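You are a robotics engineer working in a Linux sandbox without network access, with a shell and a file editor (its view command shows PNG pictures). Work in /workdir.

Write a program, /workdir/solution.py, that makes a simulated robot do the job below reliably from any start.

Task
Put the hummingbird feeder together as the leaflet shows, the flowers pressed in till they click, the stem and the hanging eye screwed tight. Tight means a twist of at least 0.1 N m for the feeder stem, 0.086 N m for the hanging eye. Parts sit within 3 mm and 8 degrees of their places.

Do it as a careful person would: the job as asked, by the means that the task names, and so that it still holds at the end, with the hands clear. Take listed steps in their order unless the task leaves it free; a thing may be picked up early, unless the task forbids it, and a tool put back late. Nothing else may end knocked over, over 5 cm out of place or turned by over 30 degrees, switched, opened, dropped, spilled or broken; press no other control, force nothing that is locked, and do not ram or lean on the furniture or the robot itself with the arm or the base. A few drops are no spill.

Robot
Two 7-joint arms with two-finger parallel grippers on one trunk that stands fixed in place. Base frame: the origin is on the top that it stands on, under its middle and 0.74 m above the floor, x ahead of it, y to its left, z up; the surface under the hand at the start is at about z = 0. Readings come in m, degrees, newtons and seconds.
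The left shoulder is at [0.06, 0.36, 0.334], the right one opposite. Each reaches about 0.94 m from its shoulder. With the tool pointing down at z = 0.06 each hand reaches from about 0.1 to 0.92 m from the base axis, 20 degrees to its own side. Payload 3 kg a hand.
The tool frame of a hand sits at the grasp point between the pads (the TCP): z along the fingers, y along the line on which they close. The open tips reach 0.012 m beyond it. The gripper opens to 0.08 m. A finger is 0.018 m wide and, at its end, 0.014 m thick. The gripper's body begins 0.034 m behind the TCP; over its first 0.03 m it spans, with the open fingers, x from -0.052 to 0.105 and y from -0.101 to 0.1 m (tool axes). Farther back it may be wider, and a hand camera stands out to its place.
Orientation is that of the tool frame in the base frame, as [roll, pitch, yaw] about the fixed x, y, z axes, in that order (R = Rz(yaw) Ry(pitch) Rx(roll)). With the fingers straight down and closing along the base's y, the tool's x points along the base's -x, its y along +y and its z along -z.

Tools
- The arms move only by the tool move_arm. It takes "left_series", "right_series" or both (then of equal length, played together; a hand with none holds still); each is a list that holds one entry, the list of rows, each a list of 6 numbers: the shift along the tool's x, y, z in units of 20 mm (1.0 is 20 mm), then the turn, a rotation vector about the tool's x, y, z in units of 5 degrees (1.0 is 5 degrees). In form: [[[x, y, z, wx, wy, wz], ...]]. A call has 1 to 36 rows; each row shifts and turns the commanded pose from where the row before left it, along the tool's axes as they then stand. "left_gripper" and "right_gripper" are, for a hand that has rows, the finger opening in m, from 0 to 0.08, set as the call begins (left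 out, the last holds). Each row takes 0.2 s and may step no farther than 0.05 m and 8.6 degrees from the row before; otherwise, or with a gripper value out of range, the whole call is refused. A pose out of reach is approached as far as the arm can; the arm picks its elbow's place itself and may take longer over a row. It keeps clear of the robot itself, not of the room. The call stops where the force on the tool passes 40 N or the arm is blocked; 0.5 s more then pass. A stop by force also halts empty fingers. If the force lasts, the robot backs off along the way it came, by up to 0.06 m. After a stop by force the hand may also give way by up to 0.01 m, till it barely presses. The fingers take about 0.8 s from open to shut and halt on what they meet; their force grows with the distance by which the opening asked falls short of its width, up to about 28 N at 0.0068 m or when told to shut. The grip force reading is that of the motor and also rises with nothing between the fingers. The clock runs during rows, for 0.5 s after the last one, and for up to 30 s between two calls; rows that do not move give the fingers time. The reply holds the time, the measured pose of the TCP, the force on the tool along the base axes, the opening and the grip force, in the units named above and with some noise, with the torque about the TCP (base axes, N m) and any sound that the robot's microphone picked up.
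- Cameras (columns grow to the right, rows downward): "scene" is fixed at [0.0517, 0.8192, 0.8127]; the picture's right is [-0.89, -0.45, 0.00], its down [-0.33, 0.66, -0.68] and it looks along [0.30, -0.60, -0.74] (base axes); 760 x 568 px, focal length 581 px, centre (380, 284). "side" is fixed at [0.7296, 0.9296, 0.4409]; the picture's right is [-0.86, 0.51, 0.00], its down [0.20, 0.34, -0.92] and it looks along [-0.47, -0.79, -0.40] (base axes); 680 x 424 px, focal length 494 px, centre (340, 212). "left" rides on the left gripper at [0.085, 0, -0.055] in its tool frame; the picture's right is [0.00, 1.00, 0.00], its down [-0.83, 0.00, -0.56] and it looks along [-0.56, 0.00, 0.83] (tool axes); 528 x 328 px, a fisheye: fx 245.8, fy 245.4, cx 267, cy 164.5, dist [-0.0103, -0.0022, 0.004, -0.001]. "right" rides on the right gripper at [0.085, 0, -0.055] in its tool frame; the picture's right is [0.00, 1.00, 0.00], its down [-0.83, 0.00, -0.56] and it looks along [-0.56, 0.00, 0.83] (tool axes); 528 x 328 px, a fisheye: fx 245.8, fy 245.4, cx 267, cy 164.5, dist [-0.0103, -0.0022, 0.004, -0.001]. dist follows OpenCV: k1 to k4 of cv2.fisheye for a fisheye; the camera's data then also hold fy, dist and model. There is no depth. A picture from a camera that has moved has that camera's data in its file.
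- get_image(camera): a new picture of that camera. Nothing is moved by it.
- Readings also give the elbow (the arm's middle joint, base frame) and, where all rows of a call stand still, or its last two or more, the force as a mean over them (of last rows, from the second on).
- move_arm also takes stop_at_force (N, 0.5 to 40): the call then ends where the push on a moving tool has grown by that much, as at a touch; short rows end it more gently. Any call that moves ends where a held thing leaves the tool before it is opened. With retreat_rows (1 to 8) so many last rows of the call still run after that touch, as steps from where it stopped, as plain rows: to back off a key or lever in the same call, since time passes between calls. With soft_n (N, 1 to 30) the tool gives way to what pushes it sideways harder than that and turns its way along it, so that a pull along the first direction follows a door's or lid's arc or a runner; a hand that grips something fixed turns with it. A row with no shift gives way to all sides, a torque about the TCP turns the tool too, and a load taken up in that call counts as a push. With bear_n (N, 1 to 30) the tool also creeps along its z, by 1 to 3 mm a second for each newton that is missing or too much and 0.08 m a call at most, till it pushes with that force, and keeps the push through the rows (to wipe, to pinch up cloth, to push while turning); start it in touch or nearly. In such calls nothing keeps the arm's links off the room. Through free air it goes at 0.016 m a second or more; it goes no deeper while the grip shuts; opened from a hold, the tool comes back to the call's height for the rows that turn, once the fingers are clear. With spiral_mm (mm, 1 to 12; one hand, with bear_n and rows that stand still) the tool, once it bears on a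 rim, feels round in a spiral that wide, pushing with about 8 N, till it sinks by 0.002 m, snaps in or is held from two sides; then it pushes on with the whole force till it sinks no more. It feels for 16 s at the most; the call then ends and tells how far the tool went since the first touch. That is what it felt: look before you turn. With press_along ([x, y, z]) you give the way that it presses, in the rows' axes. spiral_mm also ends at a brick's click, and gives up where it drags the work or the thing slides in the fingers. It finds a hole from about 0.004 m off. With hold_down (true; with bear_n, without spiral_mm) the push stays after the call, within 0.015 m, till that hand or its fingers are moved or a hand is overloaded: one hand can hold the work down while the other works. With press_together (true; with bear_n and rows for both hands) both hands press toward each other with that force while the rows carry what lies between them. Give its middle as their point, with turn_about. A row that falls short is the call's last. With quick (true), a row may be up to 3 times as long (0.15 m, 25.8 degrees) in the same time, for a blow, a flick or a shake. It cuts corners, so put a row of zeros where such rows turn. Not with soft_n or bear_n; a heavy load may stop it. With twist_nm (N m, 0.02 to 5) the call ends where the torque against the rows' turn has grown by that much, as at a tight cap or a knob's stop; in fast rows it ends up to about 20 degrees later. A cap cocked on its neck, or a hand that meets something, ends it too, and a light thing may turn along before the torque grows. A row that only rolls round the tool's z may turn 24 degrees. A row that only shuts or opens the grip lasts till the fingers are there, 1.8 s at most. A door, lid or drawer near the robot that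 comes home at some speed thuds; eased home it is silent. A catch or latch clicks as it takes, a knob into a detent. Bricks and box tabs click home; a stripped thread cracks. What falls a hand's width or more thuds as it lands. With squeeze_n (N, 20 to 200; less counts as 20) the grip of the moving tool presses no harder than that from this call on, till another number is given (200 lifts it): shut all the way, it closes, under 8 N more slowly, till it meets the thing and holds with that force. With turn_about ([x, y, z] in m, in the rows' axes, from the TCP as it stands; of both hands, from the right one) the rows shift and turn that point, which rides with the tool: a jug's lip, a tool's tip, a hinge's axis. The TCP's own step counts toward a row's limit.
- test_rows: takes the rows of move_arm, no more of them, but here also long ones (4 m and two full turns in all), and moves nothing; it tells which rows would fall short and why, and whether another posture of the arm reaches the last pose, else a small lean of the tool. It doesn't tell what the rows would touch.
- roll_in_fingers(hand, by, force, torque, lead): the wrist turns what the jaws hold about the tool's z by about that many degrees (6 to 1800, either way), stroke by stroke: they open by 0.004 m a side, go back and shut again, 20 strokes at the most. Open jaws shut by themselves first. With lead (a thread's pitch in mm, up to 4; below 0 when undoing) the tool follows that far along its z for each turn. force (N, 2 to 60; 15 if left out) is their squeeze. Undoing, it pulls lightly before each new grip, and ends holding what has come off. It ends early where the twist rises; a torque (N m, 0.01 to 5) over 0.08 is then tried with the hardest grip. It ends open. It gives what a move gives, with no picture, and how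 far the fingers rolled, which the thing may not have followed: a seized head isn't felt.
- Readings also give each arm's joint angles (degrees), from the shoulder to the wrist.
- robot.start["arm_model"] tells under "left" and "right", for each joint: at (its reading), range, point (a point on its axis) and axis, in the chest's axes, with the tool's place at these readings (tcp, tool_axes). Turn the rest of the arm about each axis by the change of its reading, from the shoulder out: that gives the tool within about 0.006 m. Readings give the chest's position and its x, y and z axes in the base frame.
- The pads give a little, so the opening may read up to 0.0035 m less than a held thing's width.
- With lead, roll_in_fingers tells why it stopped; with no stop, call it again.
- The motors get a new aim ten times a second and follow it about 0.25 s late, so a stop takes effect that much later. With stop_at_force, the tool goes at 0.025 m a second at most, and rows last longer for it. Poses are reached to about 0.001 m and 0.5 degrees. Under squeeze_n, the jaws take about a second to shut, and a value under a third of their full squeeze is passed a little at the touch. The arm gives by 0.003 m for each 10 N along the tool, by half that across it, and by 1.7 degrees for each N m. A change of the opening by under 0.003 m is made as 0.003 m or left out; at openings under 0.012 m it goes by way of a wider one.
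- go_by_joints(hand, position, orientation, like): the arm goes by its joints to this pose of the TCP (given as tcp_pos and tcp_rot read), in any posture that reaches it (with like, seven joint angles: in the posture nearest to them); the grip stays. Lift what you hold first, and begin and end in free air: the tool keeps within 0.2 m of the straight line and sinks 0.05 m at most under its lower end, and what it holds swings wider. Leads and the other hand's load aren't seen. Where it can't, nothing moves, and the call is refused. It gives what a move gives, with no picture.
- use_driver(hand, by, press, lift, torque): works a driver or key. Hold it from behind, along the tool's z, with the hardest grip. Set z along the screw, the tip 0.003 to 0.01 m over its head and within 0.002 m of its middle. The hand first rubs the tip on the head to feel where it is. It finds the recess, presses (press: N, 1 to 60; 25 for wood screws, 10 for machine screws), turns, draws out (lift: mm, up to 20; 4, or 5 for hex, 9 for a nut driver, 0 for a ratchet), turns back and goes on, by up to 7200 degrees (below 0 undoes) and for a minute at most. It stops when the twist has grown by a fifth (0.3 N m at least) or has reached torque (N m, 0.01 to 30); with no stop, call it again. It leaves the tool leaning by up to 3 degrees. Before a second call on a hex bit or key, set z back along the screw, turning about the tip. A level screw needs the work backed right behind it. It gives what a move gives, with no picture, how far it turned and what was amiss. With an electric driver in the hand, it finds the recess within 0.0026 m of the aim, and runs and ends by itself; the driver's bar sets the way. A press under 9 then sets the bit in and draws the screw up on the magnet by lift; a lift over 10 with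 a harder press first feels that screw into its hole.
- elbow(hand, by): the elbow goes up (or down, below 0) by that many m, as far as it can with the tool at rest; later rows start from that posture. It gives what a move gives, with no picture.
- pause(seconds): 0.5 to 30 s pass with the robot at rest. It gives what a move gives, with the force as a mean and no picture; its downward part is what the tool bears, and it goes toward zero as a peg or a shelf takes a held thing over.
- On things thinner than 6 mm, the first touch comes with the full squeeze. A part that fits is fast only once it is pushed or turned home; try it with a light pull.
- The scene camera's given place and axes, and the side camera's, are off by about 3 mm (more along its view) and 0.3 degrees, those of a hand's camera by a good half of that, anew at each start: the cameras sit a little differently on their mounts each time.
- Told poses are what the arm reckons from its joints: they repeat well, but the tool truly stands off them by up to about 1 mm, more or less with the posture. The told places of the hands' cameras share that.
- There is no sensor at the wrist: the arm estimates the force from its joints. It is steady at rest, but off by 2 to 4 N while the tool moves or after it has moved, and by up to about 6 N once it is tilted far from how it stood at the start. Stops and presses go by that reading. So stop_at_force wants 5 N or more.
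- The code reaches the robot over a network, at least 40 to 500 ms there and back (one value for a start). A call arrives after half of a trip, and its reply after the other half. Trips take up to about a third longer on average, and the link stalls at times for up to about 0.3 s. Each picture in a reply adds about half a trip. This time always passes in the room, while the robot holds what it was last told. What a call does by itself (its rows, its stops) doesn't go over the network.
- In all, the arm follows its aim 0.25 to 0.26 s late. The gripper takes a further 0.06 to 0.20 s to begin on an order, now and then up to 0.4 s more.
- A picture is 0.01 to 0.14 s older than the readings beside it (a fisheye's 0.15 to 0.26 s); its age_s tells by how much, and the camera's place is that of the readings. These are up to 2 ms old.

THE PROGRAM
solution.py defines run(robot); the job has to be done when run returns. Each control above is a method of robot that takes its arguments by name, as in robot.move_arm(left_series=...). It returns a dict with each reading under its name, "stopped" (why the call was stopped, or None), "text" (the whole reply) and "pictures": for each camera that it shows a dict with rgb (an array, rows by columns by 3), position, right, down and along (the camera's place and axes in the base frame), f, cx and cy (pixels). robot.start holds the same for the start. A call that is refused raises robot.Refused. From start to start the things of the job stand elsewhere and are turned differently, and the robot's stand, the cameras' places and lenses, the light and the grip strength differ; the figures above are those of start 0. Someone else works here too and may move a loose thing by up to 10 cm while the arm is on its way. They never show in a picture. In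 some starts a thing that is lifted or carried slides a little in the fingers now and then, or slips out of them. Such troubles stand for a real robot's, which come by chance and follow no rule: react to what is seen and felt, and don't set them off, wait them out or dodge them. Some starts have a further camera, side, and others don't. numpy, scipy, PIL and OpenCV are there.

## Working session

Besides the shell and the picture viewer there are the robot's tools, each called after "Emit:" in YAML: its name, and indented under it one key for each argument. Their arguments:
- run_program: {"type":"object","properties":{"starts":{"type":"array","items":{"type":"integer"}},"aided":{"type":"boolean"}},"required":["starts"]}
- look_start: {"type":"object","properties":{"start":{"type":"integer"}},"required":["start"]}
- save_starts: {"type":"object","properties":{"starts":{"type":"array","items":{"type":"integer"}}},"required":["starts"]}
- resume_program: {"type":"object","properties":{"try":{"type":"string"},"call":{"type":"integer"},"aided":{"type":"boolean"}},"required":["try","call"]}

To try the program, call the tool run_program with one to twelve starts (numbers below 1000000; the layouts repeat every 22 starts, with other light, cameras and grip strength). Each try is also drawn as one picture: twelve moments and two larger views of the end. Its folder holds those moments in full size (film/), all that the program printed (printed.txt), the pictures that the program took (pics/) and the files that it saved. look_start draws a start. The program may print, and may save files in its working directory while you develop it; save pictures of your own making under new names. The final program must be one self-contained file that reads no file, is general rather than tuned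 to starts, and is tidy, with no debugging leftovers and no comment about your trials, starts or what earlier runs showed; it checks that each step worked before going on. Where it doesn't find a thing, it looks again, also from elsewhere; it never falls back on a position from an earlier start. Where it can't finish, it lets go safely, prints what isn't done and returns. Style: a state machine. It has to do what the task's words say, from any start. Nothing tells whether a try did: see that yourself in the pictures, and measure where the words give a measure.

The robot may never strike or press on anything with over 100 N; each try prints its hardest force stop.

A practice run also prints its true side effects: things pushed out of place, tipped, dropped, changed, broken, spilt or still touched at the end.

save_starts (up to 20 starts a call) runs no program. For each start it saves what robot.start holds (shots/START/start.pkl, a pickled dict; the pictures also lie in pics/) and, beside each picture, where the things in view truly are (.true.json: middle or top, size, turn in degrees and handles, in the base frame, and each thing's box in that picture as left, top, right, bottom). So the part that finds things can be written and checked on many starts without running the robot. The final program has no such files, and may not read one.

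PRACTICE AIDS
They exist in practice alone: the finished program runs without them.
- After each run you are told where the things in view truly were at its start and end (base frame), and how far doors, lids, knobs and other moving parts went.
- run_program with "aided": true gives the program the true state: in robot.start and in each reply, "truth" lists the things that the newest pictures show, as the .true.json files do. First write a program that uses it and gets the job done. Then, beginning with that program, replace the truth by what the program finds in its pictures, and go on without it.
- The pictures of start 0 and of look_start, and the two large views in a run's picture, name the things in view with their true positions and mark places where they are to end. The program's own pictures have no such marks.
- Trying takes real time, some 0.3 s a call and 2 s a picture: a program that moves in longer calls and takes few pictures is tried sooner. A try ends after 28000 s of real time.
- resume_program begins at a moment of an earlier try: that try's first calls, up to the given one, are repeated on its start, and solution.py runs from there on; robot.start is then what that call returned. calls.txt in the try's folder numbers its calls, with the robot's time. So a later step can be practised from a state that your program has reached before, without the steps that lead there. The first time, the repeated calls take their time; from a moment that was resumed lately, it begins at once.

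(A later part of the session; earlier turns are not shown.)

```bash
cd /workdir; cat src/p_job.py
```

```text
# --------------------------------------------------------------------------------------------
# The job
# --------------------------------------------------------------------------------------------

OVERLOOKS = {"left": [(0.3, 0.58), (0.42, 0.36), (0.42, 0.0), (0.28, 0.12)],
             "right": [(0.3, -0.58), (0.42, -0.36), (0.28, -0.12)]}
ROUND_FEEDER = np.array([(0.1, -0.1), (0.1, 0.1), (0.0, 0.0)])
OTHER_PLACES = [(0, 0), (0.06, 0.05), (-0.02, -0.05), (0.12, -0.03)]
FAR_VIEWS = [(0.22, 50, 1.5), (0.28, 45, 2.0), (0.26, 60, 2.2), (0.36, 42, 3.0)]
TOP_VIEWS = [(0.2, 5, 0), (0.24, 5, 0.3), (0.22, 20, 0.4), (0.22, 35, 0.8), (0.3, 25, 1.4),
             *FAR_VIEWS]
SIDE_VIEWS = [(0.15, 34, 0), (0.17, 20, 0.3), (0.17, 50, 0.3), (0.22, 34, 0.6), (0.26, 20, 1.0),
              *FAR_VIEWS]
LOW_VIEWS = [(0.19, 68, 0), (0.22, 68, 0.2), (0.26, 70, 0.5), (0.22, 55, 0.6), (0.26, 55, 0.9),
             (0.31, 65, 1.2), (0.3, 76, 1.4), (0.36, 72, 1.8), (0.43, 74, 2.6)]
SLIDES = [(0, 8, 0), (0, -4, 0), *product((-3, 0, 3), (0, 3), (-12, 0, 12))]
ON_TABLE = (3, 3, 1, 0.2, 0.2, 2)
ROUND_HOLE = sorted((np.array([i + j % 2 / 2, 0.87 * j, 0]) * 1.3 * MM
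                     for i, j in product(range(-4, 5), range(-2, 3))),
                    key=lambda offset: np.hypot(offset[0], 1.8 * offset[1]))[:31]
FIRM_PUSH, LIGHT_PUSH, PULL = 5.5 * MM, 1.5 * MM, 8 * MM
FLOWER_PUSHES = (4 * MM, 7 * MM, 11 * MM)
PATIENCE = 80


class State(Enum):
    SURVEY = auto()
    CHOOSE = auto()
    INSPECT = auto()
    FETCH = auto()
    MAKE_ROOM = auto()
    RAKE = auto()
    PUT_DOWN = auto()
    HAND_OVER = auto()
    ALIGN = auto()
    INSERT = auto()
    START_THREAD = auto()
    RELEASE = auto()
    CHECK = auto()
    SCREW = auto()
    TIGHTEN = auto()
    CHECK_SCREW = auto()
    RECOVER = auto()
    FINISH = auto()
    DONE = auto()


class Job:
    """The state machine. Each state is a method that returns the next state."""

    def __init__(self, robot):
        self.rig = Rig(robot)
        self.arms, self.world = self.rig.arms, self.rig.world
        self.state = State.SURVEY
        self.thing = self.hand = self.seating = None
        self.watching = False
        self.views, self.poor_views, self.troubles = [], [], []
        self.surveys = self.effort = 0
        self.facing = 0.0
        self.setback = None

    def run(self):
        while self.state is not State.DONE:
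            self.effort += 1
            if self.effort == PATIENCE:
                self.state = State.FINISH
            try:
                self.state = getattr(self, self.state.name.lower())()
            except (Setback, ValueError, IndexError) as setback:
                again = isinstance(setback, NoWay) and str(setback) != self.setback
                self.setback = str(setback)
                if self.effort >= PATIENCE:
                    self.state = State.DONE
                elif not again:
                    self.state = State.RECOVER

    @property
    def step(self):
        return self.world.steps_left()[0]

    @property
    def load(self):
        return self.rig.load[self.hand]

    def survey(self):
        """Looks over the whole table, each time from other places. With a part in one hand, the
        other one only looks for the feeder."""
        rig, world, views = self.rig, self.world, []
        if not self.surveys:
            for hand in HANDS:
                T = self.arms.tool(hand)
                self.arms.line(hand, moved(T, UP * (0.4 - T[2, 3])))
        busy = any(rig.load.values())
        places = {OTHER[self.hand]: world.basin[:2, 3] + ROUND_FEEDER} if busy else OVERLOOKS
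        offset = np.array(OTHER_PLACES[self.surveys % len(OTHER_PLACES)])
        self.surveys += 1
        for hand in places:
            rig.park(OTHER[hand])
            for place in places[hand]:
                reach = rig.reach(rig.space(hand), overlook(*(place + offset)))
                if reach and rig.try_travel(hand, reach):
                    views.append(rig.look(hand))
        if len(views) < 2:
            raise Setback("the arms find no place to look from")
        if busy:
            world.locate_feeder(world.chart(views))
        else:
            world.survey(views)
        return State.CHOOSE

    def choose(self):
        """Goes on with the part in hand, or picks the loose thing that is likeliest to serve."""
        if any(self.rig.load.values()):
            fit_to_seat = self.load.thing.part is self.step.part and self.load.setbacks < 3
            return State.ALIGN if fit_to_seat else State.PUT_DOWN
        if not self.world.steps_left():
            return State.FINISH
        self.world.stuck = None
        self.thing = next((thing for thing in self.world.seated if not thing.fast), None)
        if self.thing:
            return State.SCREW if self.thing.to_turn > 0 else State.TIGHTEN
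        options = [thing for thing in self.world.loose if self.step.part in thing.kinds]
        if not options:
            raise Setback(f"no {self.step.part.name} is to be seen")
        self.thing = min(options, key=lambda thing: (
            self.troubles_with(thing) + np.linalg.norm(thing.centre - self.world.basin[:3, 3])))
        return State.INSPECT

    def troubles_with(self, thing):
        return sum(np.linalg.norm(thing.centre - place) < 0.03 for place in self.troubles)

    def look_at(self, thing, choices, unlike=()):
        """A picture of the thing by the handier camera, from elsewhere than those other views."""
        rig, centre = self.rig, thing.centre

        def too_alike(eye):
            return sum(0.05 * max(35 - angle(eye - centre, view.eye - centre), 0) for view in unlike)

        screens = self.world.known([thing])
        reaches = {hand: rig.viewpoint(rig.own_space(hand), centre, choices, screens, too_alike)
                   for hand in HANDS}
        hand = min(HANDS, key=lambda hand: reaches[hand].cost + 0.7 * rig.is_parked(hand)
                   if reaches[hand] else np.inf)
        rig.park(OTHER[hand])
        rig.travel(hand, reaches[hand])
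        return rig.look(hand)

    def inspect(self):
        """Finds out from two sides how the thing and its neighbours lie."""
        world, thing = self.world, self.thing
        farther = 0.0 if thing.small else 0.06
        self.views = []
        for choices in (TOP_VIEWS, SIDE_VIEWS):
            self.views.append(self.look_at(thing, [(d + farther, *more) for d, *more in choices],
                                           self.views + self.poor_views[-4:]))
            if len(self.views) == 1:
                world.restock(self.views, thing.centre)
                if thing not in world.loose:
                    return State.CHOOSE
        near = [other for other in world.loose if other is not thing and other.small
                and np.linalg.norm((other.centre - thing.centre)[:2]) < 0.1 + farther]
        found = world.identify(thing, self.views)
        for other in near:
            world.identify(other, self.views)
        self.poor_views = [] if found else self.poor_views + self.views
        if not found:
            raise Setback(f"the {thing.part.name} cannot be made out")
        wanted = world.stuck or (thing.part is self.step.part and not self.accept())
        return State.FETCH if wanted else State.CHOOSE

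    def fetch(self):
        """Takes the thing, after a last look from just above it."""
        rig, arms, world, thing = self.rig, self.arms, self.world, self.thing
        plan = plan_fetch(rig, self.step, thing)
        if plan is None:
            return State.MAKE_ROOM
        hand = self.hand = plan.hand
        rig.park(OTHER[hand])
        rig.travel(hand, plan.reach)
        views, blockers = [rig.look(hand)] + self.views, world.known([thing])
        fit = refine([Fit(thing.part.shape, thing.T, (3, 3, 0.7, 2, 2, 4))], views, blockers, slack=1)
        if appraise(fit, thing.part, views[:1], blockers).purities[0] < 0.3:
            return State.INSPECT
        T = fit.T @ plan.grip.T
        rig.failed_grips.append((hand, T))
        arms.line(hand, T @ shift(z=-0.03), opening=plan.opening)
        if not arms.line(hand, T, stop_at_force=10):
            raise Setback(f"the fingers met something at the {thing.part.name}")
        arms.shut(hand)
        if arms.opening(hand) < 1.5 * MM:
            raise Setback(f"the fingers missed the {thing.part.name}")
        world.loose.remove(thing)
        rig.load[hand] = Load(thing, inv(arms.tool(hand)) @ fit.T, arms.opening(hand))
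        arms.line(hand, lifted(T, plan.rise))
        rig.check_hold(hand)
        rig.failed_grips.pop()
        as_planned = (-3 * MM < arms.opening(hand) - plan.grip.width < 2 * MM
                      and self.find_load([rig.look(hand)]).supports.max() > 0.4)
        return {plan_seat: State.ALIGN, plan_meeting: State.HAND_OVER, plan_sweep: State.RAKE,
                plan_laying: State.PUT_DOWN}[plan.onward if as_planned else plan_laying]

    def make_room(self):
        """No hand can take the thing. Its fellows go first, which may clear the way; after that
        the stem is fetched to rake it out."""
        world, thing = self.world, self.thing
        stem = next((other for other in world.loose if other.part is STEMS), thing)
        if stem is thing:
            raise Setback(f"there is no room to take the {thing.part.name}")
        self.troubles.append(thing.centre)
        if self.troubles_with(thing) < 2:
            return State.CHOOSE
        world.stuck, self.thing = thing, stem
        return State.INSPECT

    def rake(self):
        """Pushes the stuck thing into the open with the nut of the stem."""
        rig, arms, hand, stuck = self.rig, self.arms, self.hand, self.world.stuck
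        plan = plan_sweep(rig, self.step, hand, self.load)
        if plan:
            planned = self.load.T
            rig.travel(hand, plan.reach)
            self.find_load([rig.look(hand)])
            slid = apply(plan.first, self.load.T[:3, 3]) - apply(plan.first, planned[:3, 3])
            if arms.line(hand, moved(plan.first, -slid), stop_at_force=6):
                arms.line(hand, moved(plan.last, -slid), stop_at_force=8)
            arms.line(hand, lifted(arms.aim[hand]))
            stuck.T, stuck.posed = pose(plan.goal), False
            rig.check_hold(hand)
            self.find_load([rig.look(hand)])
        return State.PUT_DOWN

    def find_load(self, views):
        """Corrects the pose of the part in the hand, which may have slid or turned there; gives
        its pose in the first view."""
        tool, load, blockers = self.arms.tool(self.hand), self.load, self.world.known()

        def slid(x=0, z=0, degrees=0):
            T = tool @ shift(x * MM, 0, z * MM) @ turn(1, degrees) @ load.T
            return refine([Fit(load.thing.part.shape, T, SLID, tool[:3, :3])], views, blockers,
                          slack=1.5)

        fit, other = refine([load.fit(tool)], views, blockers, slack=1.5), slid()
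        if max(fit.supports.min(), other.supports.min()) < 0.6:
            other = max([other] + [slid(*guess) for guess in SLIDES], key=Fit.merit)
        if other.merit() > 1.3 * fit.merit() and other.supports.max() > 0.4:
            fit, load.taken = other, inv(tool) @ other.T
        if fit.supports.max() > 0.4:
            load.T = inv(tool) @ fit.T
        return fit

    def put_down(self):
        """Lays the part down in the open, from where it can be taken in a better way."""
        rig, arms, hand, load = self.rig, self.arms, self.hand, self.load
        plan = plan_laying(rig, self.step, hand, load)
        if plan is None:
            raise Setback(f"there is no room to lay the {load.thing.part.name} down")
        rig.park(OTHER[hand])
        rig.travel(hand, plan.reach)
        arms.line(hand, moved(plan.T, UP * 0.015))
        arms.line(hand, plan.T, stop_at_force=8)
        arms.grip(hand, plan.opening)
        rig.load[hand] = self.world.stuck = None
        thing = self.thing = load.thing
        thing.T = arms.tool(hand) @ load.T
        if thing.small:
            thing.T, thing.posed = pose(thing.centre), False
        self.world.loose.append(thing)
        arms.line(hand, arms.aim[hand] @ shift(z=-WITHDRAW))
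        arms.line(hand, moved(arms.aim[hand], UP * 0.03), opening=WIDE_OPEN)
        return State.INSPECT

    def hand_over(self):
        """Passes the part to the other hand, which takes it by its upper end."""
        rig, arms, giver, load = self.rig, self.arms, self.hand, self.load
        plan = plan_meeting(rig, self.step, giver, load)
        if plan is None:
            return State.PUT_DOWN
        taker = plan.hand
        rig.park(taker)
        rig.travel(giver, plan.giving)
        rig.travel(taker, plan.reach)
        for back in (0.03, 0.0):
            fit = self.find_load([rig.look(taker), rig.look(giver)])
            if fit.supports.max() < 0.4:
                raise Setback(f"the {load.thing.part.name} cannot be made out in the hand")
            T = fit.T @ plan.grip.T
            if not arms.line(taker, T @ shift(z=-back), opening=plan.opening, stop_at_force=8):
                raise Setback(f"the fingers met something at the {load.thing.part.name}")
        arms.shut(taker)
        if not -4 * MM < arms.opening(taker) - plan.grip.width < 3 * MM:
            raise Setback(f"the fingers missed the {load.thing.part.name}")
        arms.grip(giver, load.width + 9 * MM)
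        rig.load[giver] = None
        rig.load[taker] = Load(load.thing, inv(arms.tool(taker)) @ fit.T, arms.opening(taker))
        self.hand = taker
        arms.line(giver, arms.aim[giver] @ shift(z=-STANDOFF))
        arms.grip(giver, WIDE_OPEN)
        rig.check_hold(taker)
        self.find_load([rig.look(taker), rig.look(giver)])
        return State.ALIGN

    def seat_pose(self, height):
        """The tool pose that holds the part so far above its seat."""
        seat = self.world.base(self.step) @ self.seating.place
        if self.step.spins is ANY_SPIN:
            seat = seat @ turn(2, heading((inv(seat) @ self.arms.tool(self.hand) @ self.load.T)[:, 0]))
        return moved(seat @ inv(self.load.T), UP * height)

    def align(self):
        """Brings the part over its place; both cameras tell how it stands to that place."""
        rig, arms, world, step, hand = self.rig, self.arms, self.world, self.step, self.hand
        self.seating = plan_seat(rig, step, hand, self.load)
        if self.seating is None:
            return State.HAND_OVER
        rig.park(OTHER[hand])
        rig.travel(hand, self.seating.reach)
        entry = moved(world.base(step) @ self.seating.place, UP * (step.depth + 3 * MM))[:3, 3]
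        if step.thread:
            arms.wind(hand, entry, min(20 - arms.wrist_room(hand, -1), -1))
        self.watch(entry)
        for height in (HOVER, 0.008):
            arms.line(hand, self.seat_pose(step.depth + height))
            rig.check_hold(hand)
            self.measure()
        arms.line(hand, self.seat_pose(step.depth + 3 * MM))
        return State.INSERT

    def watch(self, entry):
        """Puts the other hand's camera where it sees the point from the side."""
        rig, hand = self.rig, self.hand
        space = rig.space(OTHER[hand])
        way = [self.seat_pose(z) for z in np.linspace(self.seating.slide, self.step.depth + HOVER, 4)]
        holder = [body for T in way for body in hand_shapes(T, self.seating.opening)]
        space.other_hand += holder + [(PALM, way[0] @ shift(z=-WITHDRAW))]
        if self.step.thread:
            space.other_hand += [(PALM, wound(way[0], entry, a)) for a in range(30, 360, 30)]
        low = self.seat_pose(self.step.depth)
        own = unit((apply(low, CAMERA_MOUNT[:3, 3]) - entry) * (1, 1, 0))
        self.watching = False
        for _ in range(3):
            reach = rig.viewpoint(
                space, entry, LOW_VIEWS, self.world.known() + hand_shapes(low, self.load.width),
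                lambda eye: 1.5 * (own @ unit((eye - entry) * (1, 1, 0))) ** 2)
            if reach is None or reach.cost > 7 or self.watching:
                break
            self.watching = rig.try_travel(OTHER[hand], reach)

    def both_views(self):
        hands = (self.hand, OTHER[self.hand]) if self.watching else (self.hand,)
        return [self.rig.look(hand) for hand in hands]

    def fit_with_base(self, fit, views):
        """Refines the fit of the part together with one of its base, which it gives."""
        shape = self.step.base
        under = Fit(shape, self.world.base(self.step), ON_TABLE)
        refine([fit, under], views, [body for body in self.world.known([self.thing])
                                     if body[0] is not shape], slack=1.5)
        return under

    def measure(self):
        """Corrects the pose of the part in the hand and that of the feeder by new pictures."""
        views = self.both_views()
        self.find_load(views)
        tool = self.arms.tool(self.hand)
        held = self.load.fit(tool)
        under = self.fit_with_base(held, views)
        if held.supports.max() < 0.4 or under.supports.max() < 0.4:
            raise Setback(f"the {self.step.part.name} and its place cannot be made out")
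        self.load.T = inv(tool) @ held.T
        self.world.move_feeder(under.T @ inv(under.guess))

    def height(self):
        """How far above its seat the part in the hand is."""
        return self.arms.tool(self.hand)[2, 3] - self.seat_pose(0)[2, 3]

    def insert(self):
        """Lowers the part into its place. If it meets the rim, it feels for the hole round it,
        farthest along the pads, where the part may have slid."""
        arms, step, hand = self.arms, self.step, self.hand
        arms.clicks = 0
        for offset in apply(turn(2, heading(arms.aim[hand][:, 1]) - 90), ROUND_HOLE):
            if offset.any():
                above = self.seat_pose(step.depth + 3 * MM)
                arms.play(hand, [moved(arms.aim[hand], UP * 3 * MM), moved(above, offset)])
            bottom = moved(self.seat_pose(self.seating.slide or -4 * MM), offset)
            arms.line(hand, bottom, stop_at_force=10)
            self.rig.check_hold(hand)
            if self.press_home() if step.part is FLOWERS else self.height() < step.entered:
                self.load.T = moved(self.load.T, -offset @ arms.aim[hand][:3, :3])
                return State.START_THREAD if step.thread else State.RELEASE
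        raise Setback(f"the {step.part.name} does not go into its place")

    def press_home(self):
        """Presses the flower down, and harder once its peg is in the port, till it clicks; tells
        whether it did."""
        arms, hand = self.arms, self.hand
        for push in FLOWER_PUSHES:
            if arms.clicks or (push > FLOWER_PUSHES[0] and self.height() > self.step.entered):
                break
            arms.line(hand, moved(arms.tool(hand), -UP * push), step=1.5 * MM)
        arms.relax(hand)
        return arms.clicks > 0

    def stroke(self, axis, degrees, push, **options):
        """Turns the part in the fingers clockwise; the push keeps the feeder from turning along.
        Tells by how many degrees the hand went."""
        arms, hand = self.arms, self.hand
        arms.line(hand, moved(arms.aim[hand], -UP * push))
        turned = arms.wind(hand, axis, degrees, PITCH, **options)
        arms.relax(hand)
        return turned

    def start_thread(self):
        """Gives the part its first stroke. If the thread has caught, the feeder comes along when
        the part is pulled up a little."""
        arms, world, step, hand = self.arms, self.world, self.step, self.hand
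        self.facing = heading(world.basin[:, 0])
        turned = self.stroke((arms.aim[hand] @ self.load.T)[:3, 3], arms.wrist_room(hand, 1),
                             FIRM_PUSH)
        low, base = arms.aim[hand], world.base(step)
        arms.line(hand, moved(low, UP * PULL))
        views, blockers = self.both_views(), [b for b in world.known() if b[0] is not step.base]
        fit = max((refine([Fit(step.base, moved(base, UP * z), (1.5, 1.5, 3, 1, 1, 2))], views,
                          blockers, slack=1.5) for z in (0, PULL)), key=Fit.merit)
        if fit.supports.max() > 0.4 and fit.T[2, 3] - base[2, 3] < 0.35 * PULL:
            raise Setback(f"the thread of the {step.part.name} has not caught")
        arms.line(hand, low)
        self.load.thing.fast, self.load.thing.to_turn = False, step.thread.degrees + 30 - turned
        return State.RELEASE

    def release(self):
        """Lets go and draws the hand back."""
        arms, hand, load = self.arms, self.hand, self.load
        self.thing, load.thing.T = load.thing, self.seat_pose(0) @ load.T
        self.rig.load[hand] = None
        (self.world.loose if self.thing.fast else self.world.seated).append(self.thing)
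        self.let_go(self.seating.opening)
        self.seating = None
        return State.CHECK if self.thing.fast else State.SCREW

    def let_go(self, opening):
        arms, hand = self.arms, self.hand
        arms.grip(hand, opening)
        arms.line(hand, arms.aim[hand] @ shift(z=-WITHDRAW))
        arms.line(hand, moved(arms.aim[hand], UP * 0.02), opening=WIDE_OPEN)

    def check(self):
        """Looks whether the part sits in its place; if that is in doubt, it is inspected."""
        fit = Fit(self.thing.part.shape, self.thing.T, (3, 3, 3, 5, 5, 5))
        under = self.fit_with_base(fit, self.both_views())
        if under.supports.max() > 0.4:
            self.world.move_feeder(under.T @ inv(under.guess))
        self.thing.T = fit.T
        return State.CHOOSE if fit.supports.max() > 0.45 and self.accept() else State.INSPECT

    def accept(self):
        """Counts the thing as seated if it is; tells whether."""
        if self.thing.part is not self.step.part or not self.world.seat(self.thing, self.step):
            return False
        self.effort = 0
        return True

    def come_to_thread(self, candidates):
        """Puts the open fingers round the part that stands on its thread."""
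        rig, thing = self.rig, self.thing
        plan = plan_turning(rig, thing, candidates)
        if plan is None:
            raise Setback(f"there is no room to turn the {thing.part.name}")
        hand = self.hand = plan.hand
        rig.park(OTHER[hand])
        rig.travel(hand, plan.reach)
        for back in (0.03, 0.0):
            self.centre_fingers(plan, back)
        return plan

    def centre_fingers(self, plan, back=0.0):
        """Looks where the feeder stands now, and brings the fingers to their grip at the spin that
        the hand has, or that far short of it."""
        arms, hand, thing = self.arms, self.hand, self.thing
        self.world.follow_feeder([self.rig.look(hand)])
        T = moved(thing.T @ plan.grip.T, UP * PITCH * max(thing.to_turn, 0) / 360)
        T = wound(T, thing.T[:3, 3], heading(T[:, 1]) - heading(arms.aim[hand][:, 1]))
        if not arms.line(hand, T @ shift(z=-back), opening=plan.opening, stop_at_force=10):
            raise Setback(f"the fingers met something at the {thing.part.name}")

    def shut_on_thread(self, plan):
        self.arms.shut(self.hand, SQUEEZE)
        if not -4 * MM < self.arms.opening(self.hand) - plan.grip.width < 3 * MM:
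            raise Setback(f"the fingers missed the {self.thing.part.name}")

    def screw(self):
        """Runs the part down its thread, stroke by stroke."""
        arms, thing = self.arms, self.thing
        plan = self.come_to_thread(self.step.thread.running)
        hand = plan.hand
        while thing.to_turn > 0:
            lacking = thing.to_turn + 10 - arms.wrist_room(hand, 1)
            if lacking > 0:
                arms.wind(hand, thing.T[:3, 3], -min(lacking, arms.wrist_room(hand, -1)), step=20)
                self.centre_fingers(plan)
            self.shut_on_thread(plan)
            turned = self.stroke(thing.T[:3, 3], min(thing.to_turn + 1, arms.wrist_room(hand, 1)),
                                 FIRM_PUSH)
            thing.to_turn -= turned
            arms.grip(hand, plan.opening)
            if thing.to_turn > 0 and turned < 20:
                raise Setback(f"the hand has no room to turn the {thing.part.name}")
        self.let_go(plan.opening)
        return State.TIGHTEN

    def tighten(self):
        """At the end of its thread the part takes the feeder along under a light push. It is then
        turned under a firm push till the pads slip, and the feeder is set back as it faced."""
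        arms, world, thing = self.arms, self.world, self.thing
        plan = self.come_to_thread(self.step.thread.firm)
        hand = plan.hand
        self.shut_on_thread(plan)
        self.stroke(thing.T[:3, 3], 16, LIGHT_PUSH, step=3)
        if world.follow_feeder([self.rig.look(hand)]) < 3:
            thing.to_turn = 120.0
            self.let_go(plan.opening)
            return State.SCREW
        self.stroke(thing.T[:3, 3], 22, FIRM_PUSH, step=3)
        world.follow_feeder([self.rig.look(hand)])
        strayed = min(wrap(self.facing - heading(world.basin[:, 0])), 45)
        if strayed > 8:
            axis = thing.T[:3, 3]
            arms.line(hand, moved(arms.aim[hand], UP * PULL / 2))
            world.move_feeder(wound(np.eye(4), axis, arms.wind(hand, axis, -strayed, step=4)))
            arms.line(hand, moved(arms.aim[hand], -UP * PULL / 2))
        self.let_go(plan.opening)
        return State.CHECK_SCREW

    def check_screw(self):
        """Looks from the side whether the tight part has come down to its seat."""
        world, thing = self.world, self.thing
        world.follow_feeder([self.rig.look(self.hand)])
        view = self.look_at(thing, LOW_VIEWS, self.poor_views[-4:])
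        fits = [Fit(thing.part.shape, thing.T @ turn(2, a), (1.5, 1.5, 3, 1, 1, 20))
                for a in range(0, max(thing.part.period, 1), 30)]
        fit, under = max(((fit, self.fit_with_base(fit, [view])) for fit in fits),
                         key=lambda pair: pair[0].merit())
        proud = (inv(under.T @ self.step.places[0]) @ fit.T)[2, 3]
        if fit.support < 0.3 or proud > 2.2 * MM:
            self.poor_views.append(view)
            thing.to_turn = 120.0
            raise Setback(f"the {thing.part.name} is not seen to be down on its seat")
        thing.fast, self.effort, self.poor_views = True, 0, []
        return State.CHOOSE

    def recover(self):
        """Draws both hands back from whatever they are at, to look at everything anew."""
        rig, arms = self.rig, self.arms
        if self.thing:
            self.troubles.append(self.thing.centre)
        for hand in sorted(HANDS, key=lambda hand: rig.load[hand] is not None):
            load, T = rig.load[hand], arms.tool(hand)
            if load:
                load.setbacks += 1
                rise = self.step.depth + HOVER - self.height() if self.seating else 0.0
                arms.line(hand, moved(T, UP * max(rise, 0.03 * (T[2, 3] < 0.3))))
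            elif not rig.is_parked(hand):
                arms.relax(hand)
                arms.grip(hand, arms.opening(hand) + 8 * MM)
                arms.line(hand, T @ shift(z=-WITHDRAW), stop_at_force=15)
                arms.grip(hand, WIDE_OPEN)
        self.seating = self.world.stuck = None
        return State.SURVEY

    def finish(self):
        """Tells what is not done, lays down what is still held, and takes the hands clear."""
        for step in self.world.steps_left():
            print(f"Not done: {len(step.places) - self.world.count(step.part)} x {step.part.name}")
        if self.world.steps_left():
            print(f"The last setback: {self.setback}")
        self.effort = PATIENCE
        if any(self.rig.load.values()):
            self.put_down()
        for hand in HANDS:
            self.rig.park(hand)
        return State.DONE


def run(robot):
    Job(robot).run()
```

```bash
cd /workdir; cat src/n_choose.py src/m_rig.py
```

```text
# --------------------------------------------------------------------------------------------
# Choosing grips, seats and meeting places
# --------------------------------------------------------------------------------------------

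STANDOFF = 0.07
HOVER = 0.04
WITHDRAW = 0.045
PINCH_LEANS = [(0, 0), (-22, 0), (22, 0), (-40, 0), (40, 0), (-55, 0),
               *product((0, -25, -48), (-14, 14))]
MEETING_POINTS = [(0.44, 0.0, 0.33), (0.5, 0.0, 0.39)]


class Plan:
    """A hand, the posture in which it starts, its opening, and what else a move needs."""

    def __init__(self, hand, reach, cost, opening, **more):
        self.hand, self.reach, self.cost, self.opening = hand, reach, cost, opening
        self.__dict__.update(more)


def shoulder(hand):
    return sided(hand, pose(SHOULDER))[:2, 3]


def openings(width):
    """The openings with which to come at something this wide, and their costs."""
    return [(round(min(width + 2 * slack * MM, WIDE_OPEN), 4), cost)
            for slack, cost in ((8, 0.0), (4.5, 0.15), (2.5, 0.45))]


def way_in(T):
    return np.array([T @ shift(z=-back) for back in (0, 0.012, 0.03)])


def own_gap(part, poses, opening):
    return shape_gap(carried(poses, hand_skin(round(opening, 4))), [(part.shape, np.eye(4))]).min()


@lru_cache(maxsize=None)
def is_sound(part, grip):
    """Whether the fingers get to this grip and shut without meeting the part elsewhere."""
    return (own_gap(part, way_in(grip.T), openings(grip.width)[-1][0]) > 0
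            and own_gap(part, grip.T, grip.width + 1.2 * MM) > 0)


def pinches(thing):
    """Grips from all sides above that catch whatever of the part comes between the pads."""
    shape, found = thing.part.shape, []
    cloud = apply(thing.T, shape.cloud)
    cores = thinned(np.array([shape.middle] + [solid.middle for solid in shape.solids]), 0.012)
    for core, yaw, (pitch, roll) in product(cores, range(0, 360, 15), PINCH_LEANS):
        T = pose(apply(thing.T, core)) @ turn(2, yaw) @ turn(1, pitch) @ turn(0, roll) @ DOWN
        tips = apply(T, [(x, y, 0.012) for x in (-0.009, 0.009) for y in (-0.032, 0.032)])
        T = T @ shift(z=min(0, (tips[:, 2].min() - cloud[:, 2].min() - 2 * MM) / -T[2, 2]))
        local = apply(inv(T), cloud)
        local = local[(np.abs(local[:, 0]) < 9.5 * MM) & (local[:, 2] < 12 * MM)]
        if len(local) < 30:
            continue
        low, high = local[:, 1].min(), local[:, 1].max()
        a, b = (local[np.abs(local[:, 1] - y) < 0.5 * MM].mean(axis=0) for y in (low, high))
        skew = angle(b - a, (0, 1, 0))
        if skew < 35 and max(a[2], b[2]) < 10 * MM and high - low < 0.06:
            found.append(Grip(inv(thing.T) @ T @ shift(y=(low + high) / 2), round(high - low, 3),
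                              0.02 * skew + 30 * max(abs(a[0]), abs(b[0])), False, 3 * MM))
    return found


def make_room(space, thing, grip):
    """The grip as it can be taken where the thing lies, as (added cost, grip, opening), or None."""
    last, narrowest = grip.backed(grip.spare), openings(grip.width)[-1][0]
    if space.hand_gap([thing.T @ last.T], narrowest)[0] < 0 or not is_sound(thing.part, grip):
        return None
    variants = [(grip.backed(by), opening, cost) for opening, cost in openings(grip.width)
                for by in np.linspace(0, grip.spare, 4)]
    for variant, opening, cost in sorted(variants, key=lambda v: v[0].cost + v[2]):
        gap = space.hand_gap(way_in(thing.T @ variant.T), opening).min()
        if gap > 1.0 * MM:
            return variant.cost - grip.cost + cost + 80 * max(0.004 - gap, 0), variant, opening
    return None


def ranked_grips(rig, thing, candidates):
    """The grips from above as (cost, cost of the best posture, hand, grip), the handiest first.
    Those like one that has failed come last."""
    found = []
    for grip in candidates:
        T = thing.T @ grip.T
        if T[2, 2] > -0.3 or apply(T, PALM.corners)[:, 2].min() < 0 or shoulder_gap(T) < 0:
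            continue
        for hand in HANDS:
            failures = sum(hand == other and np.less(gap_between(T, F), (0.015, 25)).all()
                           for other, F in rig.failed_grips)
            found.append((grip.cost + 0.3 * (angle(T[:3, 2], -UP) / 45) ** 2 + 2 * failures,
                          posture_cost(postures(hand, T, step=10)).min(initial=np.inf), hand, grip))
    return sorted((option for option in found if option[1] < np.inf),
                  key=lambda option: option[0] + 2 * option[1])


def lifted(T, rise=0.07):
    return moved(T, UP * rise)


def ways_onward(world, thing):
    """What can be done with the thing once it is taken, the best first: (the planner for that,
    a function that gives the grips, how many grips are enough to compare)."""
    every = thing.part.grips
    fitting = [grip for grip in every if grip.fitting]
    if world.stuck:
        return [(plan_sweep, lambda: fitting[::4], 1), (plan_laying, lambda: fitting, 2)]
    ways = [(plan_seat, lambda: fitting, 6)]
    if thing.T[2, 2] < 0.5 or not thing.small:
        ways.append((plan_meeting, lambda: every, 2))
    return ways + [(plan_laying, lambda: every + pinches(thing) if thing.small else fitting, 4)]


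def plan_fetch(rig, step, thing):
    """The best way to take the thing: to seat it at once, or else to hand it over, or else to
    lay it down in the open; the stem may serve as a rake. The plan's onward tells which."""
    spaces = {hand: rig.own_space(hand, [thing]) for hand in HANDS}
    on_feeder = np.linalg.norm((thing.centre - rig.world.basin[:3, 3])[:2]) < 0.02
    best, rise = None, max(0.07, on_feeder * (step.depth + 0.02))
    for number, (onward, candidates, enough) in enumerate(ways_onward(rig.world, thing)):
        tried = 0
        for cost, posture, hand, grip in ranked_grips(rig, thing, candidates()):
            cost += 3 * number
            if tried > (enough if best and best.cost < 6 + 3 * number else 30) or (
                    best and cost + 2 * posture + 0.8 > best.cost):
                break
            room = make_room(spaces[hand], thing, grip)
            if room is None:
                continue
            cost, grip, opening = cost + room[0], *room[1:]
            T = thing.T @ grip.T
            reach = rig.reach(spaces[hand], T @ shift(z=-STANDOFF), [T, lifted(T, rise)])
            if reach is None or (best and cost + reach.cost + 0.5 > best.cost):
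                continue
            tried += 1
            then = onward(rig, step, hand, Load(thing, inv(grip.T), grip.width))
            if then and (best is None or cost + reach.cost + then.cost < best.cost):
                best = Plan(hand, reach, cost + reach.cost + then.cost, opening, grip=grip,
                            onward=onward, rise=rise)
        if best and best.cost < 6 + 3 * number:
            break
    return best


def release_pose(rig, step, seat, load, space):
    """How far above its seat the part has to be let go, and with which opening; None if the
    hand finds no room there."""
    for slide in np.arange(0, step.part.slide + MM, 3 * MM):
        T = moved(seat @ inv(load.T), UP * slide)
        for opening, cost in openings(load.width)[1:]:
            gap = space.hand_gap(way_in(T), opening).min()
            if gap > 0.3 * MM and space.hand_gap([T], round(load.width, 4))[0] > 0.3 * MM:
                return slide, opening, cost + 25 * slide + 40 * max(0.004 - gap, 0)
    return None


def plan_seat(rig, step, hand, load):
    """The best free place and spin at which this hand can seat its load."""
    world, space = rig.world, rig.own_space(hand, [load.thing])
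    base = world.base(step)
    places = [place @ spin for place in world.free_places(step) for spin in step.spins]
    natural = turn(2, heading(base[:2, 3] - shoulder(hand))) @ DOWN
    from_watcher = unit(base[:2, 3] - shoulder(OTHER[hand]))
    places.sort(key=lambda place: gap_between(base @ place @ inv(load.T), natural)[1])
    best, tried = None, 0
    for place in places[::max(1, len(places) // 24)]:
        release = release_pose(rig, step, base @ place, load, space)
        if release is None:
            continue
        slide, opening, cost = release
        T = base @ place @ inv(load.T)
        end = moved(T, UP * slide)
        cost += 1.5 * max(T[:2, 2] @ from_watcher - 0.2, 0)
        reach = rig.reach(space, moved(T, UP * (step.depth + HOVER)),
                          [end, end @ shift(z=-WITHDRAW)], load.width, load.body())
        if reach:
            tried += 1
            if best is None or cost + reach.cost < best.cost:
                best = Plan(hand, reach, cost + reach.cost, opening, place=place, slide=slide)
            if tried > 3:
                break
    return best


def second_grips(load):
    """The fitting grips that another hand can take on a held part, as (cost, grip, opening)."""
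    part, found = load.thing.part, []
    first = inv(load.T)
    loose = round(load.width + 9 * MM, 4)
    holder = hand_shapes(first, load.width) + [
        body for T in way_in(first) for body in hand_shapes(T, loose)]
    for grip in sorted(part.grips, key=lambda grip: grip.cost):
        if grip.fitting and angle(grip.T[:3, 2], first[:3, 2]) > 60 and grip.cost < 0.2:
            grip, opening = grip.backed(1 * MM), openings(grip.width)[1][0]
            gap = shape_gap(carried(way_in(grip.T), hand_skin(opening)), holder).min()
            if gap > 1.0 * MM and shape_gap(carried(grip.T, PALM_BALLS), holder) > -0.01:
                found.append((grip.cost + 100 * max(0.004 - gap, 0), grip, opening))
    return sorted(found, key=lambda option: option[0])


def plan_meeting(rig, step, giver, load):
    """Where both hands meet, and how the other one takes the part so that it can seat it."""
    taker, best, tried = OTHER[giver], None, 0
    spaces = {hand: rig.own_space(hand, [load.thing]) for hand in HANDS}
    across = np.array([0.0, 1.0 if giver == "right" else -1.0, 0.0])
    for cost, grip, opening in second_grips(load)[:12]:
        seat = plan_seat(rig, step, taker, Load(load.thing, inv(grip.T), grip.width))
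        if seat is None:
            continue
        first, second = inv(load.T)[:3, 2], grip.T[:3, 2]
        pair = frame(grip.T[:3, 3], first - second, first + second + 1e-3 * grip.T[:3, 0])
        for point, swing in product(MEETING_POINTS, range(0, 360, 45)):
            if abs(wrap(swing - 45)) > 45 and angle(first, second) < 140:
                continue
            part_pose = frame(point, across, turn(1, -swing)[:3, :3] @ -UP) @ inv(pair)
            give, take = part_pose @ inv(load.T), part_pose @ grip.T
            giving = rig.reach(spaces[giver], give, [give @ shift(z=-STANDOFF)], load.width,
                               load.body(), least=0.015)
            if giving is None or (best and cost + seat.cost + giving.cost > best.cost):
                continue
            space = rig.space(taker, [load.thing], giving.joints, load.width)
            taking = rig.reach(space, take @ shift(z=-STANDOFF), [take], opening)
            total = taking and cost + seat.cost + giving.cost + taking.cost
            if taking and (best is None or total < best.cost):
                best = Plan(taker, taking, total, opening, grip=grip, giving=giving)
        tried += 1
        if best and tried > 1:
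            break
    return best


def elbow_room(space, xy, radius):
    """How much room is left at these places round a thing of that radius, and a hand above it."""
    rooms = [shape_gap(np.column_stack([xy, np.tile((z, needed), (len(xy), 1))])[:, None],
                       FIXTURES + space.obstacles) for z, needed in ((0.01, radius), (0.12, 0.06))]
    return np.minimum(*rooms)


def plan_laying(rig, step, hand, load):
    """A place in the open where this hand can lay its load down; a big part is laid where the
    other hand gets to it too."""
    world, space, shape = rig.world, rig.own_space(hand, [load.thing]), load.thing.part.shape
    xy = np.mgrid[0.2:0.56:0.03, world.ends[0] + 0.12:world.ends[1] - 0.12:0.03].reshape(2, -1).T
    room = elbow_room(space, xy, shape.radius)
    own, other = (np.linalg.norm(xy - shoulder(h), axis=1) for h in (hand, OTHER[hand]))
    costs = (-30 * room + 4 * np.abs(own - 0.45) + np.linalg.norm(xy - load.thing.centre[:2], axis=1)
             + 8 * np.maximum(other - 0.68, 0) * (not load.thing.small and not world.stuck))
    as_taken = load.thing.T @ inv(load.T)
    for index, attitude in product(np.argsort(costs)[:8], (as_taken, DOWN)):
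        if room[index] < 5 * MM:
            continue
        for spin in (0, 90, -90, 180):
            T = turn(2, heading(xy[index] - shoulder(hand)) + spin - heading(-attitude[:, 0]))
            T = T @ attitude
            T = moved(T, np.append(xy[index] - apply(T @ load.T, shape.middle)[:2], 0))
            opening = openings(load.width)[1][0]
            lowest = min(apply(T @ load.T, shape.corners)[:, 2].min(),
                         apply(T, hand_skin(opening)[:, :3])[:, 2].min() - 2 * MM)
            T = moved(T, UP * (1.5 * MM - lowest))
            reach = space.hand_gap(way_in(T), opening).min() > 0 and rig.reach(
                space, lifted(T), [T, T @ shift(z=-WITHDRAW)], load.width, load.body())
            if reach and reach.cost < 3:
                return Plan(hand, reach, reach.cost, opening, T=T)
    return None


def pushes(space, thing):
    """The straight pushes that take the thing to where there is more room for a hand, the best
    first, as (the room gained, the direction, the length)."""
    lengths, radius = np.arange(0, 0.131, 0.01), 0.8 * thing.part.shape.radius
    found = []
    for direction in range(0, 360, 15):
        xy = thing.centre[:2] + np.outer(lengths, turn(2, direction)[:2, 0])
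        room = elbow_room(space, xy, radius)
        free = np.logical_and.accumulate(room > min(room[0], 0) - 2 * MM)
        ease = np.minimum.reduce([room + 0.025, *(np.linalg.norm(xy - shoulder(hand), axis=1) - 0.14
                                                  for hand in HANDS)])
        gains = (ease - ease[0] - 0.05 * lengths) * free
        found.append((gains.max(), direction, lengths[np.argmax(gains)]))
    return sorted((push for push in found if push[0] > 0.01), reverse=True)


def plan_sweep(rig, step, hand, load):
    """How the hand can push the stuck thing into the open with the nut of the stem that it holds."""
    thing = rig.world.stuck
    space, best = rig.own_space(hand, [load.thing, thing]), None
    cloud = apply(thing.T, thing.part.shape.cloud) - thing.centre
    rake = as_balls(thinned(STEM.cloud, 4 * MM), 0)
    outward = heading(thing.centre[:2] - shoulder(hand))
    for gain, direction, length in pushes(space, thing)[:8]:
        way = turn(2, direction)[:3, 0]
        nut = (thing.centre + way * ((cloud @ way).min() - 0.02)) * (1, 1, 0)
        for lean, side, spin in product((25, 42), (0, -35, 35, -70, 70), SIDES):
            cost = 40 * (0.07 - gain) + lean / 45 * (1 + max(turn(2, outward + side)[:3, 0] @ way, 0))
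            if best and cost + 0.5 > best.cost:
                continue
            start = (pose(nut + UP * (4 + 13 * np.sin(np.radians(lean))) * MM)
                     @ turn(2, outward + side) @ turn(1, lean) @ turn(2, spin))
            ends = [start, moved(start, way * (length + 0.008))]
            first, last = (T @ inv(load.T) for T in ends)
            if (min(space.room_gap(carried(np.array(between(*ends)), rake)).min(),
                    space.room_gap(carried(start, rake), [thing.body()])) < 3 * MM
                    or space.hand_gap(between(first, last), round(load.width, 4)).min() < 5 * MM):
                continue
            reach = rig.reach(space, lifted(first), [first, last, lifted(last)], load.width,
                              load.body())
            if reach and (best is None or cost + reach.cost < best.cost):
                best = Plan(hand, reach, cost + reach.cost, None, first=first, last=last,
                            goal=thing.centre + way * length)
    return best


def plan_turning(rig, thing, candidates):
    """The best way to get hold of a part on its thread, with room to turn it some way."""
    spaces = {hand: rig.own_space(hand, [thing]) for hand in HANDS}
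    best, tried = None, 0
    for cost, _, hand, grip in ranked_grips(rig, thing, candidates):
        room = make_room(spaces[hand], thing, grip)
        T = thing.T @ grip.T
        way = [T, wound(T, thing.T[:3, 3], 40)]
        reach = room and spaces[hand].hand_gap(between(*way), room[2]).min() > 0 and rig.reach(
            spaces[hand], T @ shift(z=-STANDOFF), way)
        if reach:
            tried += 1
            cost += room[0] + reach.cost + 0.5 * rig.is_parked(hand)
            if best is None or cost < best.cost:
                best = Plan(hand, reach, cost, room[2], grip=grip)
            if tried > 7:
                break
    return best


# --------------------------------------------------------------------------------------------
# The arms in the room: safe moves and looks
# --------------------------------------------------------------------------------------------

PARKING = {"left": (0.3, 0.58), "right": (0.3, -0.58)}
AS_TAKEN, SLID = (0.8, 0.8, 0.6, 0.6, 0.6, 3), (2, 1, 2, 4, 6, 4)


def overlook(x, y):
    """The tool pose whose camera looks down on this place from high up."""
    return shift(x, y, 0.46) @ turn(1, CAMERA_SLANT - 5) @ DOWN @ pose(-CAMERA_MOUNT[:3, 3])


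class Load:
    """A thing in a hand, its pose in the tool frame now and as it was taken, and the opening that
    held it at first."""

    def __init__(self, thing, T, width):
        self.thing, self.T, self.taken, self.width = thing, T, T, width
        self.setbacks = 0

    def body(self):
        return self.thing.part.shape, self.T

    def fit(self, tool):
        """A fit that expects the thing to sit in the fingers as it was taken."""
        fit = Fit(self.thing.part.shape, tool @ self.taken, AS_TAKEN, tool[:3, :3])
        fit.T = tool @ self.T
        return fit


class Rig:
    def __init__(self, robot):
        self.arms, self.world = Arms(robot), World()
        self.load = dict.fromkeys(HANDS)
        self.shunned = {hand: [] for hand in HANDS}
        self.failed_grips = []
        self.parking = {}
        for hand in HANDS:
            options = postures(hand, overlook(*PARKING[hand]))
            self.parking[hand] = Reach(options[np.argmin(posture_cost(options))], 0.0)

    def hand_bodies(self, hand):
        T, load = self.arms.tool(hand), self.load[hand]
        return hand_shapes(T, self.arms.opening(hand)) + (
            [(load.body()[0], T @ load.T)] if load else [])

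    def space(self, hand, without=(), other_joints=None, other_opening=WIDE_OPEN):
        """The room for this arm, with the other one as it stands, or in the given posture."""
        other = OTHER[hand]
        if other_joints is None:
            other_joints, bodies = self.arms.joints(other), self.hand_bodies(other)
        else:
            bodies = hand_shapes(tool_pose(other, other_joints), other_opening)
        return Space(hand, self.world.obstacles(without), self.world.wall,
                     robot_balls(other, other_joints, WIDE_OPEN)[0], bodies)

    def own_space(self, hand, without=()):
        """The room for this arm once the other one is parked."""
        return self.space(hand, without, self.parking[OTHER[hand]].joints)

    def dislike(self, hand):
        """A cost for postures like those to which no way was found."""
        return lambda joints: sum(5.0 * (np.abs(joints - bad).max(axis=1) < 30)
                                  for bad in self.shunned[hand])

    def reach(self, space, start, ends=(), opening=WIDE_OPEN, load=None, **options):
        return find_reach(space, self.arms.joints(space.hand), start, list(ends), opening, load,
                          self.dislike(space.hand), **options)

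    def viewpoint(self, space, point, choices, screens, penalty=None):
        return find_view(space, self.arms.joints(space.hand), point, choices, screens, penalty,
                         self.dislike(space.hand))

    def try_travel(self, hand, reach):
        """Goes through free air to the posture of the reach; tells whether there was a way."""
        arms, load = self.arms, self.load[hand]
        if np.abs(reach.joints - arms.joints(hand)).max() < 1:
            return True
        refused = []
        while len(refused) < 4:
            route = find_route(self.space(hand), arms.joints(hand), reach.joints,
                               arms.opening(hand), load and load.body(), refused)
            if route is None:
                break
            for goal in route:
                leg = np.array([arms.joints(hand), goal])
                if not all(self.swing(hand, joints) for joints in short_legs(hand, *leg)):
                    refused.append(leg)
                    break
            else:
                return True
        self.shunned[hand].append(reach.joints)
        return False

    def travel(self, hand, reach):
        if reach is None or not self.try_travel(hand, reach):
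            raise NoWay(f"the {hand} arm has no way for its next move")

    def swing(self, hand, joints):
        """Goes to the posture by the joints; tells whether the robot agreed to."""
        if not self.arms.swing(hand, joints):
            return False
        self.check_hold(hand)
        if self.arms.reply["stopped"]:
            raise Setback(f"the {hand} arm was stopped: {self.arms.reply['stopped']}")
        return True

    def check_hold(self, hand):
        load = self.load[hand]
        if load and self.arms.opening(hand) < min(0.4 * load.width, 2 * MM):
            self.load[hand] = None
            raise Setback(f"the {load.thing.part.name} has left the fingers")

    def is_parked(self, hand):
        return gap_between(self.arms.tool(hand), overlook(*PARKING[hand]))[0] < 0.01

    def park(self, hand):
        """Takes the arm out of the way; if the other one blocks it, that one goes first."""
        if not self.is_parked(hand) and not self.try_travel(hand, self.parking[hand]):
            self.travel(OTHER[hand], self.parking[OTHER[hand]])
            self.travel(hand, self.parking[hand])

    def look(self, hand):
        """A picture of that hand's camera, taken at rest."""
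        arms, other = self.arms, OTHER[hand]
        picture = arms.picture(hand)
        blockers = [(PALM_BODY, arms.tool(hand)), (PALM, arms.tool(other)), *FIXTURES,
                    *((FINGER_SHADOW, arms.tool(h) @ F)
                      for h in HANDS for F in finger_poses(arms.opening(h)))]
        balls = np.concatenate([robot_balls(h, arms.joints(h), WIDE_OPEN)[0] for h in HANDS])
        return View(picture, arms.tool(hand) @ arms.mount[hand], blockers, balls)
```

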